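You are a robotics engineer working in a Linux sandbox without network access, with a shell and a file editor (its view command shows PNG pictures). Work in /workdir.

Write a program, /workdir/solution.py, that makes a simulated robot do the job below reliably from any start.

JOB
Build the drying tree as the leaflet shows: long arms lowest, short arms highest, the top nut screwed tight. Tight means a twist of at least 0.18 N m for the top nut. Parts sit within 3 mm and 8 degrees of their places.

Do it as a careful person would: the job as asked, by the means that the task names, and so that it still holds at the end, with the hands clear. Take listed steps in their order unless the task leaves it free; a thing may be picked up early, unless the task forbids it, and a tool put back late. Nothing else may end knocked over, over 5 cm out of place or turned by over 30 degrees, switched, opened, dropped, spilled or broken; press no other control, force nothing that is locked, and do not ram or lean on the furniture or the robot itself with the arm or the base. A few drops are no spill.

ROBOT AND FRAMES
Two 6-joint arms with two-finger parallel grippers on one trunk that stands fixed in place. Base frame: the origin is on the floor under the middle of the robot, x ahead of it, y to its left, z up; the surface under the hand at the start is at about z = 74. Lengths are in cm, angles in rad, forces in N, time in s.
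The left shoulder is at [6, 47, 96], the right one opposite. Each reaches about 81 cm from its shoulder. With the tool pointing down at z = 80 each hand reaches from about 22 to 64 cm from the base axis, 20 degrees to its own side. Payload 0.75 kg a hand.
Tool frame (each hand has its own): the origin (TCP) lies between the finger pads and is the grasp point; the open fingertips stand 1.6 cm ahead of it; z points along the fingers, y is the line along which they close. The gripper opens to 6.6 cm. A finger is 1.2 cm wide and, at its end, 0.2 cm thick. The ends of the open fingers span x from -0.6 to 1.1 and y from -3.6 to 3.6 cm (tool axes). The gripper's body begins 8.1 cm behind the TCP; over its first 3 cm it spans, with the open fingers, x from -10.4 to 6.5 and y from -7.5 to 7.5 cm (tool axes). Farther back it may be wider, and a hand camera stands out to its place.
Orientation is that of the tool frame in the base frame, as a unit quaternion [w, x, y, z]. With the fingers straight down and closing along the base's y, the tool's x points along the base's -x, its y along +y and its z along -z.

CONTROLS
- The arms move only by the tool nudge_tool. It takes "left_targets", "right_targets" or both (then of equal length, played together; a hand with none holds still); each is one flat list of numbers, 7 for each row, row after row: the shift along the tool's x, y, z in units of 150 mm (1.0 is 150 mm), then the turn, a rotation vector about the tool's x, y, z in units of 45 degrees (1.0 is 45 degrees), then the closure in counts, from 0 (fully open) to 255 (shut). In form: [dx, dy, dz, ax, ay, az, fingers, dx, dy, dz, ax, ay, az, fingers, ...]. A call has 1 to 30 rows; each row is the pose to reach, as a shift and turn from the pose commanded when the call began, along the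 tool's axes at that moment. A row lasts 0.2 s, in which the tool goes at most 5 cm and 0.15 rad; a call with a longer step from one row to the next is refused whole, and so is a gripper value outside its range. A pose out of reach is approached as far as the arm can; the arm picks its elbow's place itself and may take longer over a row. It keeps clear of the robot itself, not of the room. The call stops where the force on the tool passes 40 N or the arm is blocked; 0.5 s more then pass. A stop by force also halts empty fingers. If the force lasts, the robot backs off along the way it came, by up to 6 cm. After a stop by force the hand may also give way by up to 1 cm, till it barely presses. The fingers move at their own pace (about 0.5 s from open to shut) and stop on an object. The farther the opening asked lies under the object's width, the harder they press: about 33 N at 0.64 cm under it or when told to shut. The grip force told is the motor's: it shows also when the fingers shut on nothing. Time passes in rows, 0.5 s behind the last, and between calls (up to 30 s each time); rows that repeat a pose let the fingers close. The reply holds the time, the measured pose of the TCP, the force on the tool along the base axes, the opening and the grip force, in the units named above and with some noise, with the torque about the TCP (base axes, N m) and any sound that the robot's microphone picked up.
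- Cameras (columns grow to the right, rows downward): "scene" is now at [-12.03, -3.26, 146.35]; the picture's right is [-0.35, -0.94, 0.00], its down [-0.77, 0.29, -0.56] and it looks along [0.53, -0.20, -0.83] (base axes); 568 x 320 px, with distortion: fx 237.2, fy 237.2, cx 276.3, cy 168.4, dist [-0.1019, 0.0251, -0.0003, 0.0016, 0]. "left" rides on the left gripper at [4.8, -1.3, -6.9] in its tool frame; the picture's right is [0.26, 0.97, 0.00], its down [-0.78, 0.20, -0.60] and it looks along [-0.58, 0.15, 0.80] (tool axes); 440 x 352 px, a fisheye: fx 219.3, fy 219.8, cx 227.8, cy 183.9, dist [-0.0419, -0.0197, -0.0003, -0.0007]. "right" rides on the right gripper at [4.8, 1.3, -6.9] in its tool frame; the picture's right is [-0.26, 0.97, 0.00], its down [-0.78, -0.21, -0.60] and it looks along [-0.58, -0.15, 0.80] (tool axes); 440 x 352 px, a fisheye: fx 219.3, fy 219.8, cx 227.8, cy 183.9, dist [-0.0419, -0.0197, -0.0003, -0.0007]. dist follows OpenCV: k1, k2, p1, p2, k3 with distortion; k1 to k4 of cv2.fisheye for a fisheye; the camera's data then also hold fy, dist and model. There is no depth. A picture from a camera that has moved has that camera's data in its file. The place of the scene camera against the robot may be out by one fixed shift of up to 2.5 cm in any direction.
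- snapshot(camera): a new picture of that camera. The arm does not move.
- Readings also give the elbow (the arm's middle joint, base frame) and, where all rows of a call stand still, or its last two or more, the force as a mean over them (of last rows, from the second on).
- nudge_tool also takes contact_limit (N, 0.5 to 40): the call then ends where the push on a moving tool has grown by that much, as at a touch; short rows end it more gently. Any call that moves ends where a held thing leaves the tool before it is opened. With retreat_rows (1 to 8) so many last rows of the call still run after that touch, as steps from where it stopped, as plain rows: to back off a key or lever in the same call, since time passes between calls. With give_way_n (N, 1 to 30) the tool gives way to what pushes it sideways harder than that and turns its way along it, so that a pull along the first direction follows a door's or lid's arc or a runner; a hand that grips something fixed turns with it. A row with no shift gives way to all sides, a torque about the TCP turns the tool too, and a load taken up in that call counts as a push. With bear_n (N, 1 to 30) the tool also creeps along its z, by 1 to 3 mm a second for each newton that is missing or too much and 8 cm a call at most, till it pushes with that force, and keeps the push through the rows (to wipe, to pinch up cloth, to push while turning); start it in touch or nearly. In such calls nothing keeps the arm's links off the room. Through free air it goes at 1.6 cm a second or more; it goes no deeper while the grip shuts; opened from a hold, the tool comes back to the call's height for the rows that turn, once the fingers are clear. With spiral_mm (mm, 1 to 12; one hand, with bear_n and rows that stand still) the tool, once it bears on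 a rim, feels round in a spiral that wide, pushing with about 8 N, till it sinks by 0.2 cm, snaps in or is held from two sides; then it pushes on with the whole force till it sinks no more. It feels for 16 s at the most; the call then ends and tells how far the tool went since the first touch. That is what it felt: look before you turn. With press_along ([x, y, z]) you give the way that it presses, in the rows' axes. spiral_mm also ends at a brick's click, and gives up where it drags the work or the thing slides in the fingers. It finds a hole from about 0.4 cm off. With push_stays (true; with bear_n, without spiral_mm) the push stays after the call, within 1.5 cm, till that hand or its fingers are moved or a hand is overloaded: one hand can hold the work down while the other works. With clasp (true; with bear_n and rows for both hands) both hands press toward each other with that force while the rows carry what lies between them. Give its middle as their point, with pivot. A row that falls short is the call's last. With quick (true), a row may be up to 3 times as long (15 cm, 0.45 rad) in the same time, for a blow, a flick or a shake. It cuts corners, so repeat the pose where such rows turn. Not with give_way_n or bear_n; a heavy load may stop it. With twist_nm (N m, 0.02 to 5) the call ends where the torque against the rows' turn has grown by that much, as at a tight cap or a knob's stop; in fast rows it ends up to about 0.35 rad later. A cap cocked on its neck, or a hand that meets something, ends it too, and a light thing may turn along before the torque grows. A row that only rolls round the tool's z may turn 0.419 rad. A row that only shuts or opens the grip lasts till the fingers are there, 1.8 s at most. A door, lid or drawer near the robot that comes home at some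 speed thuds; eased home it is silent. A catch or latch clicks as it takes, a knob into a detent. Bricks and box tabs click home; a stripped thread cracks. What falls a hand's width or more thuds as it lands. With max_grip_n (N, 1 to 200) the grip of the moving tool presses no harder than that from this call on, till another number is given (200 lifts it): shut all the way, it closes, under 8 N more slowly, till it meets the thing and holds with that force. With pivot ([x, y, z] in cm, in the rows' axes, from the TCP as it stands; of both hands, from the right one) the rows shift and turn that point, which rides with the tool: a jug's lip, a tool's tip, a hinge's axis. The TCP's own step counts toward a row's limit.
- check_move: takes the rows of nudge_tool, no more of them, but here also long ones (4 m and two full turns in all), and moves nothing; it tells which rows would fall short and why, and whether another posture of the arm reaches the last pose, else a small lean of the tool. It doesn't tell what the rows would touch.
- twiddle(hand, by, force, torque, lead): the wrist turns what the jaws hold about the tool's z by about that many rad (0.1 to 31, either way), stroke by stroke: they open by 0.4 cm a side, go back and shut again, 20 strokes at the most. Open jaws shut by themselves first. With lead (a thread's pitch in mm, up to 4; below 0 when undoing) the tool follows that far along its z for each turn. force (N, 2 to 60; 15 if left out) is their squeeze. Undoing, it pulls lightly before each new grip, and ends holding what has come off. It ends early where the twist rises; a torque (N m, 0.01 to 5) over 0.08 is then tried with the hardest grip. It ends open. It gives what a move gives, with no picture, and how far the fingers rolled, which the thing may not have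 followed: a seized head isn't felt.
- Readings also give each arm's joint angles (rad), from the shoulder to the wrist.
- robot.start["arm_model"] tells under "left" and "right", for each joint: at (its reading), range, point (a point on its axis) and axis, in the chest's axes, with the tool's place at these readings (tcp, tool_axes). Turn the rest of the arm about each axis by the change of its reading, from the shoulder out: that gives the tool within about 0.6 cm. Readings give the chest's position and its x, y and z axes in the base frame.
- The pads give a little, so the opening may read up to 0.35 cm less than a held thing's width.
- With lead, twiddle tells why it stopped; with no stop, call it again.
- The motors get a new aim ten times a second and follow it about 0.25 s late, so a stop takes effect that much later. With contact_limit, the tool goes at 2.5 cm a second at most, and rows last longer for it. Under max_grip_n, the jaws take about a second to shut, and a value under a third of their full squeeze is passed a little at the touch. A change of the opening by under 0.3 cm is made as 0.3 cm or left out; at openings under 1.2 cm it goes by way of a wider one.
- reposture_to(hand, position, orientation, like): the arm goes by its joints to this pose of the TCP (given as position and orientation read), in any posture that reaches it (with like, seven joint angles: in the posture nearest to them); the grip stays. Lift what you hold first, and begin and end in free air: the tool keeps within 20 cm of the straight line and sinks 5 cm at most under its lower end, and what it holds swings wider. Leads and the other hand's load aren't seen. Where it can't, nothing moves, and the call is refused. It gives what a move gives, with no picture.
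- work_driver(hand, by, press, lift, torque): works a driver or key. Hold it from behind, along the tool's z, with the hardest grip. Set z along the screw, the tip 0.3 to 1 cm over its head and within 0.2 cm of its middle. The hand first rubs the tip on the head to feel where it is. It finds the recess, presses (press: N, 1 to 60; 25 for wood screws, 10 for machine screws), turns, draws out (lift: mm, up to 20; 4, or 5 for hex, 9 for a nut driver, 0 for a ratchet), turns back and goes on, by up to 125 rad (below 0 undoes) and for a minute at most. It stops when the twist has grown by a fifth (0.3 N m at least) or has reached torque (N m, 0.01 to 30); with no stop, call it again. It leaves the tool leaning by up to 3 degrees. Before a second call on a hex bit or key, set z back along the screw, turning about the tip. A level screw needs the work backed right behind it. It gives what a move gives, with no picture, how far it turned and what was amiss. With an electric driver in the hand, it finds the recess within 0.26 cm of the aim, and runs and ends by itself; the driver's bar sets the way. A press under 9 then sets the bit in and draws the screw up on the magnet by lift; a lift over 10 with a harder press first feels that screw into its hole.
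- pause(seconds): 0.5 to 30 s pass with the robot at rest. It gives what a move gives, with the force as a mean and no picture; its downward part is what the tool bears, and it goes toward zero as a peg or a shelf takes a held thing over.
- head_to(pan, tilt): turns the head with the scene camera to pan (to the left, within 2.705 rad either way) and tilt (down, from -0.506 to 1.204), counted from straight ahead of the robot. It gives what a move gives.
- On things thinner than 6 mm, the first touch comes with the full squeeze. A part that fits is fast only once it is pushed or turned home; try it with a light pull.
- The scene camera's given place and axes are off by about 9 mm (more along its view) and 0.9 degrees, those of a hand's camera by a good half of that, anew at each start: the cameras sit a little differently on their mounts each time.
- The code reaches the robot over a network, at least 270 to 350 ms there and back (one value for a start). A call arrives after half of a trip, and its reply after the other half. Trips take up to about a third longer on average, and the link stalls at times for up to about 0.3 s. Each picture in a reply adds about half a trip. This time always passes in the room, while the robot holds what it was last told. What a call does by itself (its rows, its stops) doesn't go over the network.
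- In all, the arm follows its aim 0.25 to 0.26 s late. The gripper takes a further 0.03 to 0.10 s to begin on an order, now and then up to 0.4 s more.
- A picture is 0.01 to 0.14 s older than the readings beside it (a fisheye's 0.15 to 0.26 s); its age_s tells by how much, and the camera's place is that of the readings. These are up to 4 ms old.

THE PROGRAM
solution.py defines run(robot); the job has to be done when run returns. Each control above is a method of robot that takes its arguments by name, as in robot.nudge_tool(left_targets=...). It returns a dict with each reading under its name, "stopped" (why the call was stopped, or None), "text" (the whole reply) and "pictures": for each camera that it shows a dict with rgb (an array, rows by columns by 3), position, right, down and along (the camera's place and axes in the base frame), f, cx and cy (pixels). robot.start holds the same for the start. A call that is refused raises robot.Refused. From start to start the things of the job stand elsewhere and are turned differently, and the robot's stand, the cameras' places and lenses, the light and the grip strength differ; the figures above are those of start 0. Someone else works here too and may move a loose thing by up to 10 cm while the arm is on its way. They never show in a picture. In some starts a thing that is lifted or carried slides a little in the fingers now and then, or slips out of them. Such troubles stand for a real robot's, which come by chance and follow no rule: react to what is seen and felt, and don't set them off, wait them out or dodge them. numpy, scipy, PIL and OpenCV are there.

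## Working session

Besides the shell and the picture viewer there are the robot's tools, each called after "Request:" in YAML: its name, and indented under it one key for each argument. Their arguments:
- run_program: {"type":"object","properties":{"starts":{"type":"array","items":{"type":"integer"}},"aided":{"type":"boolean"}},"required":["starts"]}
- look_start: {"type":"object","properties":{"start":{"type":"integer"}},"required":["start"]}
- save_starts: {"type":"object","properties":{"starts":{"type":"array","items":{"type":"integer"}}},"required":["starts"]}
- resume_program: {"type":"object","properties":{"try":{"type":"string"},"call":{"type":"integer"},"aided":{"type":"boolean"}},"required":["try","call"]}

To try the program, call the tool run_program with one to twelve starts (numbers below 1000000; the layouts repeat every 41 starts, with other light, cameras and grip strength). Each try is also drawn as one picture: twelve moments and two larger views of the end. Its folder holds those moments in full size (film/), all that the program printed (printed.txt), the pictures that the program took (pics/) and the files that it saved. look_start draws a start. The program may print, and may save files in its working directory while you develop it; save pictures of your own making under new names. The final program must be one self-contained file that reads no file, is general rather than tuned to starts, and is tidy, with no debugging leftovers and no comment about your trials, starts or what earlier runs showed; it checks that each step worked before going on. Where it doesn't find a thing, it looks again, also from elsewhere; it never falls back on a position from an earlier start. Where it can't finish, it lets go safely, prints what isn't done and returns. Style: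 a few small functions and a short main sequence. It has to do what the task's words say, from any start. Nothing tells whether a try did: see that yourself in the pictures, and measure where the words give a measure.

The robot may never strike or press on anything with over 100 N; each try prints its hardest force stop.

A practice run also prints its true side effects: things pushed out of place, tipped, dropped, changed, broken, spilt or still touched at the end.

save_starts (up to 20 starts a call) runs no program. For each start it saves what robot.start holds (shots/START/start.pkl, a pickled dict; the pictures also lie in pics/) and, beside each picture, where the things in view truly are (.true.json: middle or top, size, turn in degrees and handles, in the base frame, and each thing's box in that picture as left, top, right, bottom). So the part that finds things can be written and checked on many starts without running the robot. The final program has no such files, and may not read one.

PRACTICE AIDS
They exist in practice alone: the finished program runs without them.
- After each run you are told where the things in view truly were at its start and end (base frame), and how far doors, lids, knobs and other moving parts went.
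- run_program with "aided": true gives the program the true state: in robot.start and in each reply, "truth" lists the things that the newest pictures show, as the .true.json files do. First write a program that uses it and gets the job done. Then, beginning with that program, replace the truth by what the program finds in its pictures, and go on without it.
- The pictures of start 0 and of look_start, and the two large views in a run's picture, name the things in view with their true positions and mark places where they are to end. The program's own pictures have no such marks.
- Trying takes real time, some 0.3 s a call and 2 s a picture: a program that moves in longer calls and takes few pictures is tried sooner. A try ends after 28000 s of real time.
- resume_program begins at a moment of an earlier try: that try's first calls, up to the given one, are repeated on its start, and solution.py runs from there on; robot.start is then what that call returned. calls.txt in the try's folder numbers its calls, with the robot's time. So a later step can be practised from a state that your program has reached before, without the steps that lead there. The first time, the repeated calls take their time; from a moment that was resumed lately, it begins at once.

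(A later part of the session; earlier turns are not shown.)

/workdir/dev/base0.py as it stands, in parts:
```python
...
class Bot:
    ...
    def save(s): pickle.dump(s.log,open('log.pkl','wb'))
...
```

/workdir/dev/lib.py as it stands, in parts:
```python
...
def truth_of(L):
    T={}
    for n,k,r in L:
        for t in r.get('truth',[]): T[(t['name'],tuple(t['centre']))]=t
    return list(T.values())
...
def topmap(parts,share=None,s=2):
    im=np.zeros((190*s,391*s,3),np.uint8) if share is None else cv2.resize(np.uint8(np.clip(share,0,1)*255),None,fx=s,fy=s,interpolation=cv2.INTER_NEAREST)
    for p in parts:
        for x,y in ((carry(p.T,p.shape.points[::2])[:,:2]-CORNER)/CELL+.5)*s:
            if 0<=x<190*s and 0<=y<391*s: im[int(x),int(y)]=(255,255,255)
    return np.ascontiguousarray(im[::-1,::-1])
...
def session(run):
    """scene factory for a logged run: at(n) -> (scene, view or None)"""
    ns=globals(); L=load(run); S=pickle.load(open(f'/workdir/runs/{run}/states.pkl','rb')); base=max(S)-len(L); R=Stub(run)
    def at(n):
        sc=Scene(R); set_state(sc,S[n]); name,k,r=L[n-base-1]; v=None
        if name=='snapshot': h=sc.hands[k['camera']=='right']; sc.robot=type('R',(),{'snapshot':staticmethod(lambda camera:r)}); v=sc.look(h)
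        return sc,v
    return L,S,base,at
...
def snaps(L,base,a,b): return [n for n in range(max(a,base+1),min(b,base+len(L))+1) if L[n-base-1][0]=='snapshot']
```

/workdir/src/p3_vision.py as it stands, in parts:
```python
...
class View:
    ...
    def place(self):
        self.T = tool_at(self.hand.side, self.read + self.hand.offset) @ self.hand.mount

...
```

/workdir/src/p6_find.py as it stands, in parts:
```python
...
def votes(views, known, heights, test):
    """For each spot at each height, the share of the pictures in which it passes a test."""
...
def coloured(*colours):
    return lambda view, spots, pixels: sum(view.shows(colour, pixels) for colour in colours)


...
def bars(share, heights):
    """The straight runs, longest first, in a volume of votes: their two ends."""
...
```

```bash
cd /workdir && cat src/p8c_planning.py src/p9_main.py
```

```text
# ------------------------------------------------------------------ planning the tree and the room for it

HANDOVER, HOPELESS = 2.0, 9.0  # the strain of passing a part on, and of having to put it down again
SLACK = 0.35  # how much of the planned margins a part's true seat in the jaws may use up


def seating(tree, kind):
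    """The part of a tree that the next one of a kind goes onto, and the places on it that are still free."""
    base = [part for part in tree if part.kind in (["hub"] if "arm" in kind else ["foot", "post", "top post"])][-1]
    return base, [place for place in places_on(base, kind)
                  if all(length(gap(part.T, base.T @ place)[:3]) > 1 for part in tree if part.kind == kind)]


def completed(tree):
    """The tree as it will be."""
    tree = list(tree)
    for kind in ORDER[len(tree):]:
        base, places = seating(tree, kind)
        tree.append(Part(kind, base.T @ places[0]))
    return tree


def handy(hand, part, foot):
    """Whether a hand is near enough to the foot to fit a part; an arm it can always pass on."""
    return "arm" in part.kind or length((foot.T[:3, 3] - hand.shoulder)[:2]) < {"nut": 49, "dish": 69}.get(part.kind, 62)


def lifting_room(scene, part):
    """For some ways to lift a part straight up if no other lay about: the hand, and the balls that it passes through."""
    if getattr(part, "lifted_from", None) is not part.T:
        ways, part.lifted_from, part.rooms = pickings(scene.imagined(without=scene.loose), part), part.T, []
        for hand in scene.hands:
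            own = [grip for _, its_hand, grip in ways if its_hand is hand]
            for grip in own[:6] + own[6::len(own) // 18 + 1]:
                postures = [joints_for(hand.side, raised(part.T, height) @ inverse(grip.hold)) for height in (0, 4, 8, 12)]
                balls = [hand.balls(q, min(grip.width + SPARE, OPEN)) for q in postures]
                part.rooms.append((hand, np.vstack([np.r_[some[:-14:2], some[-14:-3]] for some in balls])))
    return part.rooms


def shut_in(scene, parts, tree):
    """Those of some parts that a tree would keep from being lifted straight up by a hand that can use them."""
    bulk = Bulk(tree)

    def free(part):
        rising = np.vstack([part.skin[::2] + height * UP for height in np.arange(0, 16, 1.5)])
        return bulk.distance(rising).min() > 0.7 and any(
            handy(hand, part, tree[0]) and (bulk.distance(room[:, :3]) - room[:, 3]).min() > 1.1 for hand, room in part.rooms)

    return [part for part in parts if lifting_room(scene, part) and not free(part)]


def next_places(scene, kind):
    """The base for the next part of a kind, and those places on it that shut in the fewest of its fellows."""
    built = scene.planned[:ORDER.index(kind, len(scene.tree))]
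    base, places = seating(built, kind)
    if "arm" in kind and base in scene.tree:
        fellows = [part for part in scene.loose if part.kind == kind]
        harm = [len(shut_in(scene, fellows, built + [Part(kind, base.T @ place)])) for place in places]
        places = [place for place, count in zip(places, harm) if count == min(harm)]
    return base, places


def fitting(scene, hand, kind, seat, grip, hold, slack=0.0):
    """The strain of fitting a part that is held so on a seat (a base and places), and the easiest of those places."""
    base, places = seat
    goals = [base.T @ place for place in places]
    total, k = placing(Space(scene, hand, [hand.fellow.held], NOTHING), grip, hold, goals, mouths_of(base, kind)[0], slack)
    return (total if grip.fits else np.inf), places[k]


def fitting_grips(scene, kind):
    """For each hand the grips with which it can fit the next part of a kind, easiest first, with their strain."""
    seat, found = next_places(scene, kind), {}
    for hand in scene.hands:
        strains = [(grip, fitting(scene, hand, kind, seat, grip, grip.hold)[0]) for grip in grips(kind) if grip.fits]
        found[hand] = dict(sorted((pair for pair in strains if pair[1] < np.inf), key=lambda pair: pair[1]))
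    return found


def rating(scene, kind):
    """A function that tells how much work is left once a hand has a part of this kind in some grip."""
    usable = fitting_grips(scene, kind)

    @cache
    def ranking(hand, passes):
        return sorted((grip for grip in grips(kind) if work(hand, grip, passes) < HOPELESS), key=lambda grip: work(hand, grip, passes))

    @cache
    def work(hand, grip, passes=2 * ("arm" in kind)):
        if grip in usable[hand] or not passes:
            return usable[hand].get(grip, HOPELESS + 12 * max(0.72 + grip.hold[2, 2], 0))  # it is easiest to stand up from above
        return next((HANDOVER + work(hand.fellow, taken, passes - 1) for taken in ranking(hand.fellow, passes - 1)
                     if room_between(hand, grip.hold, grip.width, taken) > 1.3), HOPELESS)

    return work


# ------------------------------------------------------------------ moving loose parts

def covered(scene, part):
    rising = np.vstack([part.skin + height * UP for height in np.arange(0.7, 4, 0.7)])
    return Bulk([other for other in scene.parts if other is not part]).distance(rising).min() < -0.2


def liftings(scene, parts, work=lambda hand, grip: 0):
    """The ways to lift one of some parts, best first; a way that has been tried counts as worse."""
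    ways = [(total + work(hand, grip) + scene.tries[part, hand, grip] + 0.5 * scene.tries[part, hand], hand, part, grip)
            for part in parts if not covered(scene, part) for total, hand, grip in pickings(scene, part)]
    return sorted(ways, key=lambda way: way[0])


def lift(scene, ways, parts):
    """Picks a part up in the best of some ways; if there is none, picks up what is in the way of the parts."""
    if not ways:
        near = sorted((part for part in scene.loose if part.kind != "foot"), key=lambda part: Bulk(parts).distance(part.skin).min())
        near = [part for part in near if part not in parts][:5]
        ways = liftings(scene, [part for part in near if liftings(scene.imagined(without=[part]), parts)]) or liftings(scene, near[:2])
    if not ways:
        raise NoWay(f"no hand can get at the {parts[0].kind}")
    _, hand, part, grip = ways[0]
    take_from_table(scene, hand, part, grip)
    hand.glide(raised(hand.tool, 3.5), speed=0.8)


def free_spots(scene, hand):
    """Places for the held part that the hand reaches, clear of all things and of the planned tree: (strain, part there)."""
    kind, chance, space = hand.held.kind, scene.chance, Space(scene, hand, other=NOTHING)
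    empty, planned, ways = space.fitted(hand.width + SPARE), Bulk(scene.planned), rests(kind)
    for _ in range(4000):
        part = Part(kind, pose(chance.uniform((26, -62, 0), (64, 62, 0)), chance.uniform(-np.pi, np.pi) * UP) @ ways[chance.integers(len(ways))])
        T, skin = part.T @ inverse(hand.hold), part.skin
        if hand.room(joints_for(hand.side, T)) > 0.08 and skin[:, 0].min() > 25 and abs(skin[:, 1]).max() < 64:
            room = min(space.bulk.distance(skin).min(), planned.distance(skin).min(), space.gaps(layer(0, skin), table=False).min())
            if room > 2 and (total := strain(empty, (T, backed(T, 3.5), raised(T, 3)), (0.05, 0.7, 0.7))) < np.inf:
                fallen = "arm" not in kind and part.T[2, 2] < 0.9
                yield total + 0.25 * max(7 - room, 0) + 0.01 * length(part.middle - hand.held.middle) + 5 * fallen, part


def best_spot(scene, hand):
    """Where the held part is out of the way and easy to fetch when its turn comes, or else easy for the other hand to move on."""
    kind, work = hand.held.kind, rating(scene, hand.held.kind)
    stage = scene.planned[:len(ORDER) - 1 - ORDER[::-1].index(kind)]
    now, then = scene.imagined(without=[hand.held]), scene.imagined(stage[len(scene.tree):], [hand.held])

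    def fetching(part):
        later = not shut_in(then, [part], stage)
        return 5 * (not later) + min([way[0] for way in liftings(then if later else now, [part], work)], default=20)

    spots = sorted(itertools.islice(free_spots(scene, hand), 200), key=lambda spot: spot[0])
    across = sorted(spots, key=lambda spot: spot[0] + 0.2 * length(spot[1].middle - hand.fellow.shoulder))
    outside = itertools.islice((spot for spot in spots[:60] if not shut_in(then, [spot[1]], stage)), 10)
    if not spots:
        raise NoWay(f"there is no room to put the {kind} down")
    return min([*outside, *across[:8]], key=lambda spot: spot[0] + fetching(spot[1]))[1].T


def set_down(scene, hand):
    """Puts the held part on the table."""
    part = hand.held
    park(scene, hand.fellow)
    check_hold(scene, hand, [scene.look(hand)])
    goal = raised(best_spot(scene, hand), 0.05)
    travel(scene, hand, joints_for(hand.side, raised(goal, 3) @ inverse(hand.hold)))
    check_hold(scene, hand, [scene.look(hand)])
    hand.glide(raised(goal, 0.6), hand.hold)
    hand.settle(goal, hand.hold)
    let_go(hand, SPARE)
    part.T = raised(goal, -0.05)


def clear_away(scene, in_the_way):
    """Sets parts aside for as long as a function names some that are in the way; none is moved more than thrice."""
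    while parts := [part for part in in_the_way() if scene.tries[part] < 3]:
        ways = sorted(liftings(scene, parts), key=lambda way: not handy(way[1], way[2], scene.planned[0]))
        scene.tries.update([ways[0][2]] if ways else parts)
        with suppress(NoWay):
            lift(scene, ways, parts)
        if scene.holder:
            set_down(scene, scene.holder)


def fetch(scene, kind):
    """Gets a part of this kind into a hand that can fit it; those that the tree would shut in come first."""
    for _ in range(10):
        hand = scene.holder
        if hand is None:
            parts, work = [part for part in scene.loose if part.kind == kind], rating(scene, kind)
            if not parts:
                raise Trouble(f"no {kind} has been found")
            lift(scene, liftings(scene, shut_in(scene, parts, scene.planned), work) or liftings(scene, parts, work), parts)
        elif hand.held.kind != kind:
            set_down(scene, hand)
        elif fitting(scene, hand, kind, next_places(scene, kind), hand.grip, hand.hold, SLACK)[0] < np.inf:
            return hand
        elif not ("arm" in kind and hand_over(scene, hand, partial(rating(scene, kind), hand.fellow))):
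            set_down(scene, hand)
    raise Trouble(f"the {kind} cannot be taken so that it can be fitted")


# ------------------------------------------------------------------ the foot's site

REACH = 46.5  # how far from its shoulder a hand can turn the nut on the finished tree


def off_site(foot, site):
    """The shift and the turn that take the foot to a site; an eighth of a turn more or less serves as well."""
    x, y, *_, turn = gap(foot.T, site)
    return np.array([x, y, 0, 0, 0, (turn + np.pi / 8) % (np.pi / 4) - np.pi / 8])


def way_to(foot, site):
    """The foot at some points of the straight way to a site."""
    way = off_site(foot, site)
    return [Part("foot", nudged(foot.T, foot.T[:3, 3], way * share)) for share in np.linspace(1, 0, int(length(way[:2]) / 3) + 1, False)]


def on_the_way(scene, way):
    """The loose parts that the foot, or the hand on it, would meet on a way."""
    bulk = Bulk(way)
    return [part for part in scene.loose
            if part.kind != "foot" and bulk.distance(part.skin).min() < (2 if "post" in part.kind else 0.8)]


def choose_site(scene, foot):
    """Where the foot is to stand: within a hand's reach for the nut, no arm pointing at its shoulder, little to clear away."""
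    sites, space = [], Space(scene.imagined(without=scene.parts), scene.hands[0], other=NOTHING)
    for hand, far, bearing in itertools.product(scene.hands, (REACH, REACH - 1.5, REACH - 3), np.arange(0.3, 1.1, 0.025)):
        bearing *= MIRROR[hand.side][1, 1]
        place = hand.shoulder[:2] + far * spin(2, bearing)[:2, 0]
        for yaw in bearing + np.array([1, 3]) * np.pi / 8:
            turn = (yaw - screw(foot.T)[5] + np.pi / 4) % (np.pi / 2) - np.pi / 4
            site = pose((*place, TABLE), (screw(foot.T)[5] + turn) * UP)
            way = way_to(foot, site)
            if place[0] > 30.5 and space.gaps(np.array([(*part.T[:2, 3], TABLE + 1, 8) for part in way]), table=False).min() > 0.5:
                sites.append((0.04 * length(place - foot.T[:2, 3]) + 0.7 * abs(turn)
                              + 0.12 * length(place - hand.fellow.shoulder[:2]) + 2 * (hand.side == "left"), site))
    best = (np.inf, None)
    for cost, site in sorted(sites, key=lambda pair: pair[0]):
        if cost < best[0]:
            tree, others = completed([Part("foot", site)]), [part for part in scene.loose if part.kind not in ("foot", "dish")]
            early = [part for part in others if part.kind == "long arm"]
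            moved = {*on_the_way(scene, way_to(foot, site)), *shut_in(scene, early, tree[:4]),
                     *shut_in(scene, [part for part in others if part not in early], tree)}
            best = min(best, (cost + sum(3 if "arm" in part.kind and part.T[2, 2] > 0.9 else 1 for part in moved), site),
                       key=lambda pair: pair[0])
    if best[1] is None:
        raise NoWay("the foot cannot be slid to within reach")
    return best[1]


def drag(scene, foot, goal):
    """Slides the foot, which is too heavy to carry, by its collar; the jaws close along the way that it goes."""
    way, ways = gap(foot.T, goal), []
    for total, hand, grip in pickings(scene, foot):
        start, end = foot.T @ inverse(grip.hold), goal @ inverse(grip.hold)
        total += strain(Space(scene, hand, [foot], NOTHING).fitted(grip.width + SPARE), (end, backed(end, 3.5)), (0.05, 0.7))
        if total < np.inf and abs(joints_for(hand.side, start) - joints_for(hand.side, end)).max() < 1.5:
            ways.append((total + 3 * abs(start[:3, 0] @ unit(way[:3])) + 0.3 * scene.tries[foot, hand, grip], hand, grip))
    if not ways:
        raise NoWay("no hand can slide the foot")
    _, hand, grip = min(ways, key=lambda way: way[0])
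    take_from_table(scene, hand, foot, grip)
    start, pull = foot.T, 4 * UP + 3 * unit(way[:3])
    way = gap(start, goal) * [1, 1, 1, 1, 1, 1.6]  # the pads slip on the collar as they turn it
    for share in [*np.linspace(0, 1, int(max(length(way[:3]) / 1.3, abs(way[5]) / 0.1)) + 2)[1:], 1, 1, 1]:
        to = nudged(start, start[:3, 3], way * share)
        aim = joints_for(hand.side, to @ inverse(hand.hold))
        aim += FRICTION * np.sign(aim - hand.q) + hand.effort(pull, hand.hold)
        hand.play(np.linspace(hand.q + hand.lead, aim, 6)[1:], pressing=True)
        miss = gap(foot.T, to)[:3] * [1, 1, 0]
        pull = (pull + miss).clip(-16, 16)
        if share == 1 and length(miss) < 0.4:
            break
    let_go(hand, SPARE)
    foot.T = pose((*foot.T[:2, 3], TABLE), screw(foot.T)[5] * UP)
    examine(scene, hand, foot, leeway((0.6, 0.6, 0.2), (0.005, 0.005, 0.3)), thoroughly=True)


# ------------------------------------------------------------------ the job

def place_foot(scene):
    foot = next((part for part in scene.parts if part.kind == "foot"), None)
    if foot is None:
        raise Trouble("no foot has been found")
    site = choose_site(scene, foot)
    way = way_to(foot, site)
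    scene.planned = completed([Part("foot", site)]) + way
    clear_away(scene, lambda: on_the_way(scene, way))
    if on_the_way(scene, way):
        raise Trouble("no room can be made for the foot")
    for _ in range(10):
        miss = off_site(foot, site)
        drag(scene, foot, nudged(foot.T, foot.T[:3, 3], miss / np.ceil(length(miss) / 8)))
        miss = off_site(foot, site)
        if length(miss[:2]) < 0.9 and abs(miss[5]) < 0.19:
            return scene.tree.append(foot)
    raise Trouble("the foot does not come to its site")


def add_part(scene, kind):
    """Makes room for the next part, fetches it and fits it."""
    scene.planned = completed(scene.tree)
    stage = scene.planned[:ORDER.index(kind) + 4 if "arm" in kind else len(scene.tree) + 1]
    clear_away(scene, lambda: shut_in(scene, [part for part in scene.loose if part.kind != kind], stage))
    for attempt in range(6):
        if attempt % 2 == 0 and scene.holder:
            set_down(scene, scene.holder)
        hand = fetch(scene, kind)
        part, (base, places) = hand.held, next_places(scene, kind)
        place = fitting(scene, hand, kind, (base, places), hand.grip, hand.hold, SLACK)[1]
        if put_on(scene, hand, base, place):
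            part.T = base.T @ place
            return scene.tree.append(part)
    raise Trouble(f"the {kind} does not go onto the {base.kind}")


def recover(scene, trouble):
    """Empties the hands and looks at how things stand now."""
    if isinstance(trouble, Dropped) and trouble.part in scene.loose:
        scene.parts.remove(trouble.part)
    while scene.holder:
        set_down(scene, scene.holder)
    if len(scene.tree) == 1:  # the bare foot is still a loose part
        scene.tree.clear()
    look_again(scene, trouble.part.middle if isinstance(trouble, Lost) else None)


def build(scene):
    """The leaflet's next step, tried again after each trouble."""
    trouble = None
    for _ in range(8):
        try:
            if trouble:
                recover(scene, trouble)
            if not scene.tree:
                place_foot(scene)
            return add_part(scene, ORDER[len(scene.tree)])
        except Trouble as new:
            trouble = new
    raise trouble


def withdraw(scene):
    """Puts down what the hands hold and takes them clear."""
    for hand in scene.hands:
        with suppress(Trouble):
            if hand.held:
                set_down(scene, hand)
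        with suppress(Trouble):
            hand.held = None
            hand.jaws(OPEN)
            park(scene, hand)


def run(robot):
    scene = Scene(robot)
    try:
        survey(scene)
        while len(scene.tree) < len(ORDER):
            build(scene)
    except Trouble as trouble:
        print(f"Not finished: {trouble}. Still to be fitted: {', '.join(ORDER[len(scene.tree):])}.")
    withdraw(scene)
```

```bash
cd /workdir && for f in dev/build.sh dev/trace.py dev/job.py dev/logbot.py dev/sub.py dev/tr.sh dev/calls.py dev/see.py dev/det.py dev/lib.py dev/dall.sh dev/dsum.sh dev/dry.py; do echo "=== $f"; cat $f; done
```

```text
=== dev/build.sh
#!/bin/bash
# dev/build.sh            -> final solution ; dev/build.sh dev/x.py -> src + dev logger + scripts (their run() wins)
cd /workdir
if [ -z "$1" ]; then cat src/p*.py > solution.py; else cat src/p*.py dev/logbot.py "$@" > solution.py; fi
python3 -m py_compile solution.py && wc -l solution.py
=== dev/trace.py


# ---- dev only: step trace
OUT = sys.stdout
def _tilt(T): return round(float(np.degrees(np.arccos(np.clip(-T[2, 2], -1, 1)))))
def _name(p): return f'{p.kind}@{p.middle[0]:.0f},{p.middle[1]:.0f},{p.middle[2]:.0f}' + ('' if p.T[2, 2] > .95 else f'(up {p.T[2, 2]:.1f})')
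def _say(scene, text):
    r = scene.robot; print(f'[{r.n}|{getattr(r, "clock", 0):.0f}s|{time.process_time():.0f}c] {text}', flush=True, file=OUT)
def traced(name, before=None, after=None):
    fn = globals()[name]
    def wrapper(*a, **k):
        if before: before(*a, **k)
        out = fn(*a, **k)
        if after: after(out, *a, **k)
        return out
    globals()[name] = wrapper
traced('take', lambda s, h, p, g, l: _say(s, f'  take {_name(p)} {h.side} tilt {_tilt(p.T @ inverse(g.hold))} w{g.width} {"fit" if g.fits else "-"} at {carry(inverse(g.hold), PAD).round(1)}'))
traced('set_down', lambda s, h: setattr(s, 'putting', h.held), lambda o, s, h: _say(s, f'  put {_name(s.putting)}'))
traced('hand_over', None, lambda o, s, h, w: _say(s, f'  handover {o}'))
traced('choose_site', None, lambda o, s, f: _say(s, f'  site {screw(o)[[0, 1, 5]]} from {screw(f.T)[[0, 1, 5]]}'))
traced('drag', None, lambda o, s, f, g: _say(s, f'  dragged to {screw(f.T)[[0, 1, 5]]} goal {screw(g)[[0, 1, 5]]}'))
traced('recover', lambda s, t: _say(s, f'TROUBLE {type(t).__name__}: {t}  <{" ".join(f.name for f in traceback.extract_tb(t.__traceback__) if f.name != "wrapper")}>'))
traced('line_up', None, lambda o, s, h, b, pl, m: _say(s, f'  lined up {h.side} tilt {_tilt(h.tool)} room {h.room(h.q):.2f}'))
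traced('add_part', lambda s, k: (mark(s), _say(s, f'{len(s.tree) + 1} {k}')))
traced('place_foot', lambda s: (mark(s), _say(s, '1 foot')))
=== dev/job.py


# ---- dev only: the whole job with a trace file
OUT = open('trace.txt', 'w')
COUNT = Counter()
def _d(A, B):
    g = screw(inverse(A) @ B); return f'{g[:3].round(2)} {np.degrees(g[3:]).round(1)}'
def _keep(**k): KEPT.update(k)
KEPT = {}
traced('refit', None, lambda o, *a, **k: _keep(share=o.share, views=len(a[1])))
def _sh(): return f'share {KEPT["share"]:.2f}/{KEPT["views"]}'
traced('find_near', lambda s, p, v, l: _keep(T=p.T), lambda o, s, p, v, l: _say(s, f'      near {p.kind} {_d(KEPT["T"], p.T)} {_sh()}'))
def _after_hold(o, s, h, v):
    g = gap(KEPT['hold'], h.hold); big = length(carry(inverse(KEPT['hold']), PAD) - carry(inverse(h.hold), PAD)) > .35 or length(g[3:]) > .08
    _say(s, f'      hold {"SLID " * bool(big)}{_sh()} pad {(carry(inverse(h.hold), PAD) - carry(inverse(KEPT["hold"]), PAD)).round(2)} turn {np.degrees(g[3:]).round(1)} w {h.width}')
traced('check_hold', lambda s, h, v: _keep(hold=h.hold), _after_hold)
traced('take', None, lambda o, s, h, p, g, l: _say(s, f'    taken pad off {(carry(inverse(h.hold), PAD) - carry(inverse(g.hold), PAD)).round(2)} turn {np.degrees(gap(g.hold, h.hold)[3:]).round(1)} w {h.width}'))
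traced('line_up', lambda s, h, b, pl, m: _keep(base=b.T, stem=''), lambda o, s, h, b, pl, m: _say(s, f'    base moved {_d(KEPT["base"], b.T)} tilt {np.degrees(b.T[:2, 2]).round(1)} {KEPT["stem"]}'))
traced('measure_stem', None, lambda o, *a: _keep(stem=_sh()))
def _at(h): return ','.join(f'{100 * v:.0f}' for v in screw(inverse(KEPT['mouth']) @ h.held.T)[:3])
traced('peck', None, lambda o, h, aim: (COUNT.update(['pecks']), KEPT['dips'].append(_at(h))))
traced('sinks', None, lambda o, h, m, l: KEPT['dips'].append('>' + _at(h)))
traced('thread', lambda h, m: _keep(pecks=COUNT['pecks'], mouth=m, dips=[]), lambda o, h, m: _say(h.robot.scene, f'    thread {o} pecks {COUNT["pecks"] - KEPT["pecks"]} {" ".join(KEPT["dips"])}'))
traced('slide', None, lambda o, h, g, *a: a or _say(h.robot.scene, f'    slid {_d(g, h.tool @ h.hold)} F {h.force}'))
traced('height_left', None, lambda o, s, p, b, pl, v: _say(s, f'    height left {o[0]:.2f} share {o[1]:.2f} views {len(v)}'))
traced('tighten', None, lambda o, h: _say(h.robot.scene, f'    tighten {o} twist {h.twist:.2f} w {h.width}'))
traced('recover', lambda s, t: (COUNT.update(['troubles']), mark(s)))
traced('look_again', None, lambda o, s, *a: _say(s, f'  looked again, missing {dict(missing(s.parts))}'))
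traced('build', None, lambda o, s: s.robot.save())
traced('find_tree', lambda s, v: _keep(T=s.tree[0].T), lambda o, s, v: _say(s, f'  tree moved {_d(KEPT["T"], s.tree[0].T)} {_sh()}'))
LAST, PATIENCE = 21, 6
class Enough(Exception): pass
_recover = recover
def recover(s, t):
    if COUNT['troubles'] >= PATIENCE: _say(s, f'GIVING UP at {t}'); raise Enough(f'too many troubles, the last: {t}')
    _recover(s, t)
def job(scene):
    try:
        if not scene.parts: survey(scene); _say(scene, f'surveyed, missing {dict(missing(scene.parts))}')
        while len(scene.tree) < LAST: build(scene)
    except Enough as t: return print(t)
    except Trouble as t: _say(scene, f'FAILED {t}'); print('FAILED', t)
    finally: print(len(scene.tree), 'parts', dict(COUNT))
    withdraw(scene)
def run(robot): guarded(Scene(LogRobot(robot)), job)
=== dev/logbot.py


# ---- dev only
import pickle, time, traceback, sys
np.set_printoptions(suppress=True, linewidth=200, precision=2)
class LogRobot:
    def __init__(s, r, start=None, base=0): s.r = r; s.start = start or r.start; s.Refused = r.Refused; s.log = []; s.base = base; s.states = {}; s.views = []
    def __getattr__(s, name):
        def f(**k):
            r = getattr(s.r, name)(**k); s.log.append((name, k, {**r, 'pictures': {c: {**p, 'rgb': None} for c, p in r.get('pictures', {}).items()}})); return r
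        return f
    @property
    def clock(s): return next((l[2]['clock'] for l in s.log[::-1] if 'clock' in l[2]), 0)
    @property
    def n(s): return s.base + len(s.log)
    def save(s):
        pickle.dump(s.log, open('log.pkl', 'wb')); pickle.dump(s.start, open('start.pkl', 'wb')); pickle.dump(s.states, open('states.pkl', 'wb'))
HAND_KEYS = ('offset', 'lead', 'closure', 'mount', 'white', 'vivid', 'read', 'width', 'hold', 'force', 'grip')
def state_of(scene):
    scene = getattr(scene.robot, '__dict__', {}).get('scene', scene)
    ix = lambda p: None if p is None else scene.parts.index(p)
    return dict(hands=[{**{k: getattr(h, k) for k in HAND_KEYS}, 'grip': h.grip and (h.grip.hold, h.grip.width, h.grip.fits), 'held': ix(h.held)} for h in scene.hands], parts=[(p.kind, p.T.copy()) for p in scene.parts],
                tree=[ix(p) for p in scene.tree], things=scene.things, planned=[(p.kind, p.T) for p in scene.planned[len(scene.tree):]])
def mark(scene, label=''):
    scene.robot.states[scene.robot.n] = state_of(scene)
    if label: print(f'[{scene.robot.n}] {label}')
def set_state(scene, st):
    scene.parts = [Part(k, T) for k, T in st['parts']]; scene.tree = [scene.parts[i] for i in st['tree']]; scene.things = st['things']
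    scene.planned = scene.tree + [Part(*p) for p in st.get('planned', [])]
    for h, d in zip(scene.hands, st['hands']):
        for k in HAND_KEYS: setattr(h, k, d.get(k))
        h.vivid = h.vivid or 1; h.grip = h.grip and Grip(*h.grip); h.held = None if d['held'] is None else scene.parts[d['held']]
def restored(robot, run, n):
    folder = f'/workdir/runs/{run}/'
    scene = Scene(LogRobot(robot, pickle.load(open(folder + 'start.pkl', 'rb')), n)); set_state(scene, pickle.load(open(folder + 'states.pkl', 'rb'))[n]); return scene
_look = Scene.look
def _logged_look(s, h):
    v = _look(s, h); mark(s); v.n = s.robot.n; return v
Scene.look = _logged_look
def guarded(scene, fn):
    t = time.time(); scene.robot.scene = scene
    try: fn(scene)
    except Exception: traceback.print_exc(limit=-4, file=sys.stdout)
    import resource
    mark(scene, f'end; real {time.time() - t:.0f} s, cpu {time.process_time():.0f} s, {resource.getrusage(0).ru_maxrss >> 10} MB'); scene.robot.save()
=== dev/sub.py
def sub(f,a,b):
    f='/workdir/src/'+f if '/' not in f else f
    s=open(f).read(); assert s.count(a)==1,(f,a,s.count(a)); open(f,'w').write(s.replace(a,b))
def between(f,a,b,new):
    f='/workdir/src/'+f if '/' not in f else f
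    s=open(f).read(); i=s.index(a); j=s.index(b,i+1) if b else len(s); open(f,'w').write(s[:i]+new+s[j:])
=== dev/tr.sh
#!/bin/bash
awk -F'[][|]' -v a=$2 -v b=$3 '$2>=a && $2<=b' /workdir/runs/$1/trace.txt | sed -E 's/\|[0-9]+s\|[0-9]+c\] +/] /; s/  +/ /g' | cut -c1-${4:-170}
=== dev/calls.py
exec(open('/workdir/dev/lib.py').read())
run,a,b=sys.argv[1],int(sys.argv[2]),int(sys.argv[3])
L=pickle.load(open(f'/workdir/runs/{run}/log.pkl','rb')); S=pickle.load(open(f'/workdir/runs/{run}/states.pkl','rb')); base=max(S)-len(L)
for n in range(a,b+1):
    name,k,r=L[n-base-1]
    if name=='snapshot': print(n,'snap',k['camera']); continue
    s='left' if 'left_targets' in k else 'right'; R=np.reshape(k[s+'_targets'],(-1,7)); o={x:y for x,y in k.items() if 'targets' not in x}
    print(n,s[0],len(R),'cmd',(R[-1,:6]*np.repeat([15,.785],3)).round(2),int(R[-1,6]),o or '','pos',np.array(r[s+'_position']),'q5',r[s+'_joint angles'][-1],'w',r[s+'_grip_width'],'F',np.array(r[s+'_force']).round(0),'tz',r[s+'_torque'][2],(r['stopped'] or '')[:70])
=== dev/see.py
"""see.py RUN:n,n ... -> tmp/a.png"""
exec(open('/workdir/dev/lib.py').read())
import os
ims=[]; box=eval(os.environ.get('BOX','(130,90,330,290)')); s=int(os.environ.get('S',2))
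for arg in sys.argv[1:]:
    run,ns=arg.split(':'); L,S,base,at=session(run)
    ns=snaps(L,base,*map(int,ns.split('-'))) if '-' in ns else map(int,ns.split(','))
    for n in ns:
        sc,v=at(n); h=v.hand
        ims.append(shot(v,[p for p in sc.parts if p is not h.held and length(p.middle-v.eye)<30],[p for p in sc.parts if p is not h.held],h.held and Part(h.held.kind,h.hold),box,s,n))
mont(ims,int(os.environ.get('C',4)))
=== dev/det.py
from lib import *
def detect(run):
    t=time.process_time(); L,hands,views=survey_views(run); rough_offsets(hands,views); P=[]
    find_parts(views,P,groups=['foot','dish','hub']); calibrate(hands,P,views,.5); calibrate(hands,P,views,.2)
    things=obstacles(views,P); find_parts(views,P,things[-1][1]>1.5); calibrate(hands,P,views,.2); things=obstacles(views,P)
    miss=dict(missing(P))
    print(run,f'{time.process_time()-t:.0f}s',miss,compare(P,L),'nut',[p.T[:2,3] for p in P if p.kind=='nut'],'low',[(p.kind,round(p.share,2)) for p in P if p.share<.66],flush=True)
    pickle.dump(([(p.kind,p.T) for p in P],[(h.offset,h.mount,h.white,h.vivid) for h in hands],[v.T for v in views],things),open(f'/workdir/tmp/det_{run}.pkl','wb'))
def detected(run):
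    L,hands,views=survey_views(run); P,H,V,things=pickle.load(open(f'/workdir/tmp/det_{run}.pkl','rb'))
    for h,d in zip(hands,H): h.offset,h.mount,h.white,h.vivid=d
    for v,T in zip(views,V): v.T=T
    return L,hands,views,[Part(*p) for p in P]
def ortho(views,P=(),h=0):
    acc=np.zeros((*SPOTS.shape[:2],3)); wt=np.zeros(SPOTS.shape[:2])+1e-6
    for v in views:
        s=layer(TABLE+h,SPOTS.reshape(-1,2)); px=v.project(s); w=(pick_out(v.without(P).clear,px)*(30/length(s-v.eye))**4).reshape(wt.shape)
        acc+=w[...,None]*(pick_out(v.rgb,px)/v.hand.white*180).reshape(acc.shape); wt+=w
    return np.uint8((acc/wt[...,None]).clip(0,255))[...,::-1]
if __name__=='__main__':
    for run in sys.argv[1:]: detect(run)
=== dev/lib.py
import glob,pickle,sys,time
sys.path.insert(0,'/workdir/dev')
from mont import load,mont,crop
for _f in sorted(glob.glob('/workdir/src/p[1-9]*.py')): exec(compile(open(_f).read(),_f,'exec'))
np.set_printoptions(suppress=True,linewidth=200,precision=2)
class Stub:
    def __init__(s,run): s.start=pickle.load(open(f'/workdir/runs/{run}/start.pkl','rb'))
def overlay(view,parts,others=(),s=2,box=None,rot=True,mask=True):
    rgb=np.uint8(view.rgb.clip(0,255)); im=np.ascontiguousarray(rgb[...,::-1])
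    if mask: im=np.uint8(im*np.where(view.clear[...,None]>.5,1,[1,1,.6])+np.where(view.clear[...,None]>.5,0,[40,0,0]).clip(0,255-im))
    box=box or (0,0,440,352); im=cv2.resize(im[box[1]:box[3],box[0]:box[2]],None,fx=s,fy=s,interpolation=cv2.INTER_CUBIC)
    for p in parts:
        for u,v in (view.project(outline_of(p,view,others)[0])-box[:2]+.5)*s-.5: cv2.circle(im,(int(round(u*4)),int(round(v*4))),2,(0,0,255),-1,cv2.LINE_AA,2)
    return np.ascontiguousarray(im[::-1,::-1]) if rot else im
NAMES={'drying tree foot':'foot','drip dish':'dish','threaded top post':'top post','top nut':'nut'}
def truth_of(L):
    T={}
    for n,k,r in L:
        for t in r.get('truth',[]): T[(t['name'],tuple(t['centre']))]=t
    return list(T.values())
def survey_views(run):
    L=load(run); R=Stub(run); hands=[Hand(R,s) for s in ('left','right')]
    pics=[(hands[k['camera']=='right'],r['pictures'][k['camera']]) for n,k,r in L if n=='snapshot' and k['camera']!='scene']
    for h in hands:
        vs=[View(p,h) for g,p in pics if g is h]; h.white,h.vivid=palette(vs); h.mount=true_mount(vs)
    return L,hands,[View(p,h) for h,p in pics]
def truth_parts(L,kinds=('foot','dish','hub','post','top post','nut')):
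    out=[]
    for t in truth_of(L):
        k=NAMES.get(t['name'],t['name'])
        if k in kinds: out.append(Part(k,pose([*t['centre'][:2],TABLE],(0,0,np.radians(t['yaw'])))))
    return out
def topmap(parts,share=None,s=2):
    im=np.zeros((190*s,391*s,3),np.uint8) if share is None else cv2.resize(np.uint8(np.clip(share,0,1)*255),None,fx=s,fy=s,interpolation=cv2.INTER_NEAREST)
    for p in parts:
        for x,y in ((carry(p.T,p.shape.points[::2])[:,:2]-CORNER)/CELL+.5)*s:
            if 0<=x<190*s and 0<=y<391*s: im[int(x),int(y)]=(255,255,255)
    return np.ascontiguousarray(im[::-1,::-1])
def compare(P,L):
    out=[]
    for t in truth_of(L):
        k=NAMES.get(t['name'],t['name']); c=[p for p in P if p.kind==k]
        if k not in SHAPES: continue
        if not c: out.append(f'MISSING {k}'); continue
        p=min(c,key=lambda p:length(p.middle-t['centre'])); d=p.middle-t['centre']; tilt=np.degrees(np.arccos(np.clip(p.T[2,2],-1,1)))
        yaw=(np.degrees(np.arctan2(p.T[1,0],p.T[0,0]))-t['yaw']-45*('post' in k)); per=360/max(p.shape.turns,1); yaw=(yaw+per/2)%per-per/2 if p.shape.turns else 0
        if length(d[:2])>1.8 or abs(d[2])>.35 or abs(tilt-t['tilt'])>8 or abs(yaw)>7: out.append(f"BAD {k} {t['centre']} d={d} tilt {tilt:.0f}/{t['tilt']} yaw {yaw:.0f}")
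    return out
def session(run):
    """scene factory for a logged run: at(n) -> (scene, view or None)"""
    ns=globals(); L=load(run); S=pickle.load(open(f'/workdir/runs/{run}/states.pkl','rb')); base=max(S)-len(L); R=Stub(run)
    def at(n):
        sc=Scene(R); set_state(sc,S[n]); name,k,r=L[n-base-1]; v=None
        if name=='snapshot': h=sc.hands[k['camera']=='right']; sc.robot=type('R',(),{'snapshot':staticmethod(lambda camera:r)}); v=sc.look(h)
        return sc,v
    return L,S,base,at
exec(open('/workdir/dev/t0.py').read())
_s=open('/workdir/dev/logbot.py').read(); exec(_s[:_s.index('_look = Scene.look')])
def surveyed(run):
    L,hands,views=survey_views(run); S=pickle.load(open(f'/workdir/runs/{run}/states.pkl','rb')); st=S[max(S)]
    for h,d in zip(hands,st['hands']): h.offset=d['offset']
    for v in views: v.place()
    return L,hands,views,[Part(*p) for p in st['parts']]
def shot(v,parts=(),others=(),held=None,box=(130,90,330,290),s=3,label=''):
    im=overlay(v,parts,others,s=s,box=box,mask=False); H,W=im.shape[:2]
    if held:
        for u,w in (v.inside.project(outline_of(held,v.inside)[0])-box[:2]+.5)*s-.5: cv2.circle(im,(W-1-int(round(u)),H-1-int(round(w))),1,(255,0,0),-1)
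    cv2.putText(im,str(label),(4,20),0,.7,(0,255,255),2); return im
def snaps(L,base,a,b): return [n for n in range(max(a,base+1),min(b,base+len(L))+1) if L[n-base-1][0]=='snapshot']
=== dev/dall.sh
#!/bin/bash
cd /workdir; export OMP_NUM_THREADS=1 OPENBLAS_NUM_THREADS=1
(for s in 0 2 4 6; do python3 dev/dry.py 031_start$s > tmp/d$s 2>&1; done) & (for s in 1 3 5 17; do python3 dev/dry.py 031_start$s > tmp/d$s 2>&1; done); wait; dev/dsum.sh tmp/d{0,1,2,3,4,5,6,17} | cut -c1-130
=== dev/dsum.sh
#!/bin/bash
for f in "$@"; do echo "$(basename $f): $(tail -1 $f) takes $(grep -c '  take' $f) hand $(grep -c 'handover True' $f)/$(grep -c 'handover' $f) put $(grep -c '  put' $f) trouble $(grep -c TROUBLE $f) clear $(grep -c '!!' $f) left $(grep -c 'lined up left' $f) $(grep -o 'site.*' $f | head -1)"; grep TROUBLE $f | head -2; done
=== dev/dry.py
exec(open('/workdir/dev/lib.py').read())
import traceback
from scipy.spatial.transform import Rotation as Rot
exec(open('/workdir/dev/trace.py').read())
class Fake:
    class Refused(Exception): pass
    def __init__(s,run):
        s.start=Stub(run).start; s.r=dict(s.start); s.n=0; s.clock=0; s.T={}; s.floor={'left':0,'right':0}; s.states={}
        for h in ('left','right'):
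            w,*v=unit(np.array(s.start[h+'_orientation'],float)); s.T[h]=pose(s.start[h+'_position'],unit(np.array(v))*2*np.arctan2(length(v),w))
    def nudge_tool(s,**k):
        s.n+=1
        for h in ('left','right'):
            if h+'_targets' in k:
                R=np.reshape(k[h+'_targets'],(-1,7)); assert len(R)<=30,len(R); s.clock+=len(R)*.2+1; P=[np.eye(4)]+[unscrew(r[:6]*np.repeat([15,np.pi/4],3)) for r in R]
                for a,b in zip(P,P[1:]):
                    g=gap(a,b)
                    if length(g[:3])>5 or length(g[3:])>(.419 if length(g[:3])<.01 else .15): raise s.Refused(str(g))
                hand=s.scene.hands[h=='right']; q=joints_for(h,tool_at(h,hand.read+hand.lead)@P[-1]); d=q-hand.read; q=hand.read+d-d.clip(-FRICTION,FRICTION)
                s.T[h]=tool_at(h,q); s.r[h+'_position']=s.T[h][:3,3]; s.r[h+'_orientation']=np.roll(Rot.from_matrix(s.T[h][:3,:3]).as_quat(),1); s.r[h+'_grip_width']=max(s.floor[h],6.6*(1-R[-1,6]/255))
        s.r['stopped']=None; return dict(s.r)
    def snapshot(s,camera):
        s.n+=1; s.clock+=.6; h=s.scene.hands[camera=='right']; T=tool_at(camera,h.read)@h.stated_mount
        return {'pictures':{camera:{**s.start['pictures'][camera],'position':T[:3,3],'right':T[:3,0],'down':T[:3,1],'along':T[:3,2]}}}
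find_near=lambda *a:None; check_hold=lambda *a:True; fit=lambda *a:None; support=lambda *a:(100,100); mark=lambda *a:None
look_again=lambda *a:None
def height_left(scene,part,*a): return 0,1
def screw_down(scene,hand,base,place): let_go(hand); return True
def slide(hand,goal): hand.glide(goal,hand.hold)
def thread(hand,mouth): hand.glide(mouth,hand.hold); hand.robot.clock+=15; return True
traced('take',lambda s,h,p,g,l:s.robot.floor.__setitem__(h.side,g.width-.1))
_follow=Hand.follow
def follow(h,path,**k):
    sp=Space(h.robot.scene,h); q0=h.q; c=[sp.clearance(q) for q in np.linspace(q0,path[-1],25)]
    if min(c[1:])<min(0.0,c[0]-.1): print('   !! clearance',np.round(c[0],2),np.round(min(c),2),np.round(c[-1],2),traceback.extract_stack()[-3].name)
    _follow(h,path,**k)
Hand.follow=follow
_route=Space.route
def why(sp,q):
    balls=sp.hand.balls(q,sp.width); load=layer(0.1,carry(tool_at(sp.hand.side,q),sp.load)); B=np.r_[balls[:-3],load]; g=sp.gaps(B); k=g.argmin()
    outer,own=np.r_[balls[:-14],load],np.r_[balls[-9:],BASES]; it=(cdist(outer[:,:3],own[:,:3])-own[:,3]-outer[:,3:]).min()
    return f'q {q} tool {tool_at(sp.hand.side,q)[:3,3]} gap {g[k]:.2f} ball {k}/{len(balls)} {B[k]} bulk {(sp.bulk.distance(B[:,:3])-B[:,3]).min():.2f} other {(cdist(B[:,:3],sp.other[:,:3])-sp.other[:,3]-B[:,3:]).min():.2f} self {it:.2f}'
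def route(sp,goal,margin):
    try: return _route(sp,goal,margin)
    except NoWay:
        for q in (sp.hand.q,goal): print('      ',why(sp,q),'out',len(sp.way_out(q,margin,True)))
        pickle.dump((state_of(sp.scene),sp.hand.side,goal,margin),open(f'/workdir/tmp/fail_{RUN}.pkl','wb'))
        if STOP: sys.exit()
        raise
Space.route=route
import os; STOP=os.environ.get('STOP')
def scene_of(run):
    P,H,V,things=pickle.load(open(f'/workdir/tmp/det_{run}.pkl','rb')); sc=Scene(Fake(run)); sc.robot.scene=sc; sc.parts=[Part(*p) for p in P]; sc.things=things
    for h,d in zip(sc.hands,H): h.offset,h.mount,h.white,h.vivid=d
    return sc
def dry(run):
    global RUN; RUN=run; sc=scene_of(run); print('=====',run)
    try:
        while len(sc.tree)<21: build(sc)
        withdraw(sc); _say(sc,'DONE')
    except Exception: traceback.print_exc(limit=-4,file=sys.stdout); _say(sc,'FAILED')
    return sc
if __name__=='__main__':
    for run in sys.argv[1:]: dry(run)
```

```bash
cd /workdir && ls runs/034_start16 runs/034_start16/film; grep -n "surveyed\|TROUBLE\|looked again\|GIVING" runs/034_start16/trace.txt | cut -c1-200
```

```text
runs/034_start16:
calls.txt
film
film.png
log.pkl
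pics
printed.txt
solution.py
start.pkl
states.pkl
trace.txt

runs/034_start16/film:
00_0s.png
01_80s.png
02_141s.png
03_343s.png
04_556s.png
05_941s.png
06_1163s.png
07_1586s.png
08_1952s.png
09_2668s.png
10_3116s.png
11_3569s.png
1:[153|410s|200c] surveyed, missing {'short arm': 1}
266:[955|2027s|300c] TROUBLE Lost: the hub was missed by the jaws  <build add_part fetch lift take_from_table take>
269:[1047|2240s|322c]   looked again, missing {'short arm': 1}
349:[1341|2858s|355c] TROUBLE Trouble: no short arm has been found  <build add_part fetch>
351:[1408|3004s|369c]   looked again, missing {'short arm': 1}
353:[1408|3004s|369c] TROUBLE Trouble: no short arm has been found  <build add_part fetch>
355:[1471|3142s|381c]   looked again, missing {'short arm': 1}
357:[1471|3142s|382c] TROUBLE Trouble: no short arm has been found  <build add_part fetch>
359:[1536|3289s|394c]   looked again, missing {'short arm': 1}
361:[1536|3289s|394c] TROUBLE Trouble: no short arm has been found  <build add_part fetch>
363:[1602|3434s|409c]   looked again, missing {'short arm': 1}
365:[1602|3434s|410c] TROUBLE Trouble: no short arm has been found  <build add_part fetch>
367:[1663|3569s|423c]   looked again, missing {'short arm': 1}
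369:[1663|3569s|423c] GIVING UP at no short arm has been found
```

```bash
cd /workdir && python3 - <<'E'
from PIL import Image
import glob
f=sorted(glob.glob('runs/034_start16/film/*'))
a=Image.open(f[0]);b=Image.open([x for x in f if '/11_' in x][0]);print(a.size,f)
im=Image.new('RGB',(a.width,a.height*2));im.paste(a,(0,0));im.paste(b,(0,a.height));im.save('tmp/a.png')
E
```

```text
(640, 400) ['runs/034_start16/film/00_0s.png', 'runs/034_start16/film/01_80s.png', 'runs/034_start16/film/02_141s.png', 'runs/034_start16/film/03_343s.png', 'runs/034_start16/film/04_556s.png', 'runs/034_start16/film/05_941s.png', 'runs/034_start16/film/06_1163s.png', 'runs/034_start16/film/07_1586s.png', 'runs/034_start16/film/08_1952s.png', 'runs/034_start16/film/09_2668s.png', 'runs/034_start16/film/10_3116s.png', 'runs/034_start16/film/11_3569s.png']
```

View /workdir/tmp/a.png

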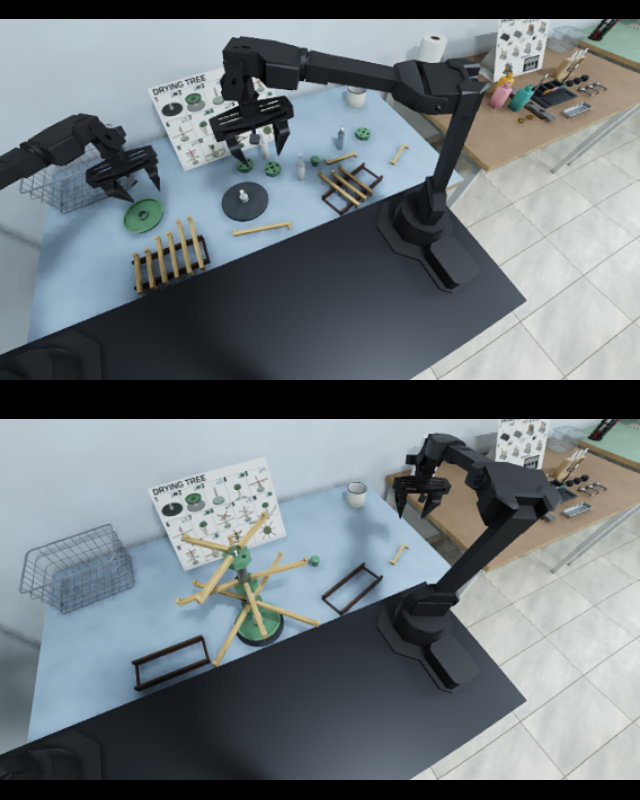

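```bash
cd /workdir && cat > tmp/x.py <<'E'
exec(open('/workdir/dev/lib.py').read())
run='034_start16'
L,S,base,at=session(run)
for t in truth_of(L[-200:]):
    if 'short' in t['name']: print(t['name'],t['centre'],t.get('yaw'),t.get('tilt'))
ns=snaps(L,base,1,153)
sc,_=at(153)
views=[]
for n in ns:
    s,v=at(n)
    h=sc.hands[v.hand.side=='right']; v.hand=h; v.place(); views.append(v)
print(len(views))
for p in sc.parts: print(p.kind,p.middle)
known=sc.parts
heights = np.arange(0.3, 5.4, 0.5)
V=votes(views, known, heights, coloured("wood"))
for a,b in bars(V,heights): print('bar',a,b)
print(V[:,:,:50].max(), np.unravel_index(V[:,:,:50].argmax(),V[:,:,:50].shape))
cv2.imwrite('/workdir/tmp/a.png',topmap(known,np.dstack([V[0],V[1],V[2]]),3))
pickle.dump(None,open('/workdir/tmp/none.pkl','wb'))
E
python3 tmp/x.py
```

```text
62
foot [41.52 -6.51 76.85]
dish [50.65 27.41 74.81]
hub [ 50.46 -19.98  74.97]
hub [ 52.84 -60.46  74.98]
hub [ 56.8  -11.29  74.98]
nut [ 46.51 -35.51  75.86]
post [ 42.37 -27.99  80.15]
post [ 58.12 -20.12  80.15]
top post [ 50.4  -48.19  79.43]
medium arm [30.13 22.74 76.52]
long arm [31.6  11.89 76.51]
long arm [28.1  -8.24 74.54]
medium arm [30.12 19.13 76.5 ]
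long arm [31.62 15.51 76.5 ]
long arm [ 30.84 -36.51  76.5 ]
medium arm [ 30.58 -40.41  76.49]
medium arm [ 31.73 -43.82  76.5 ]
short arm [28.64 26.39 76.5 ]
short arm [28.65 29.98 76.5 ]
short arm [ 45.06 -45.71  74.63]
bar [ 40.65 -72.65  74.74] [ 34.21 -62.11  74.84]
0.9668317545825705 (np.int64(1), np.int64(52), np.int64(30))
```

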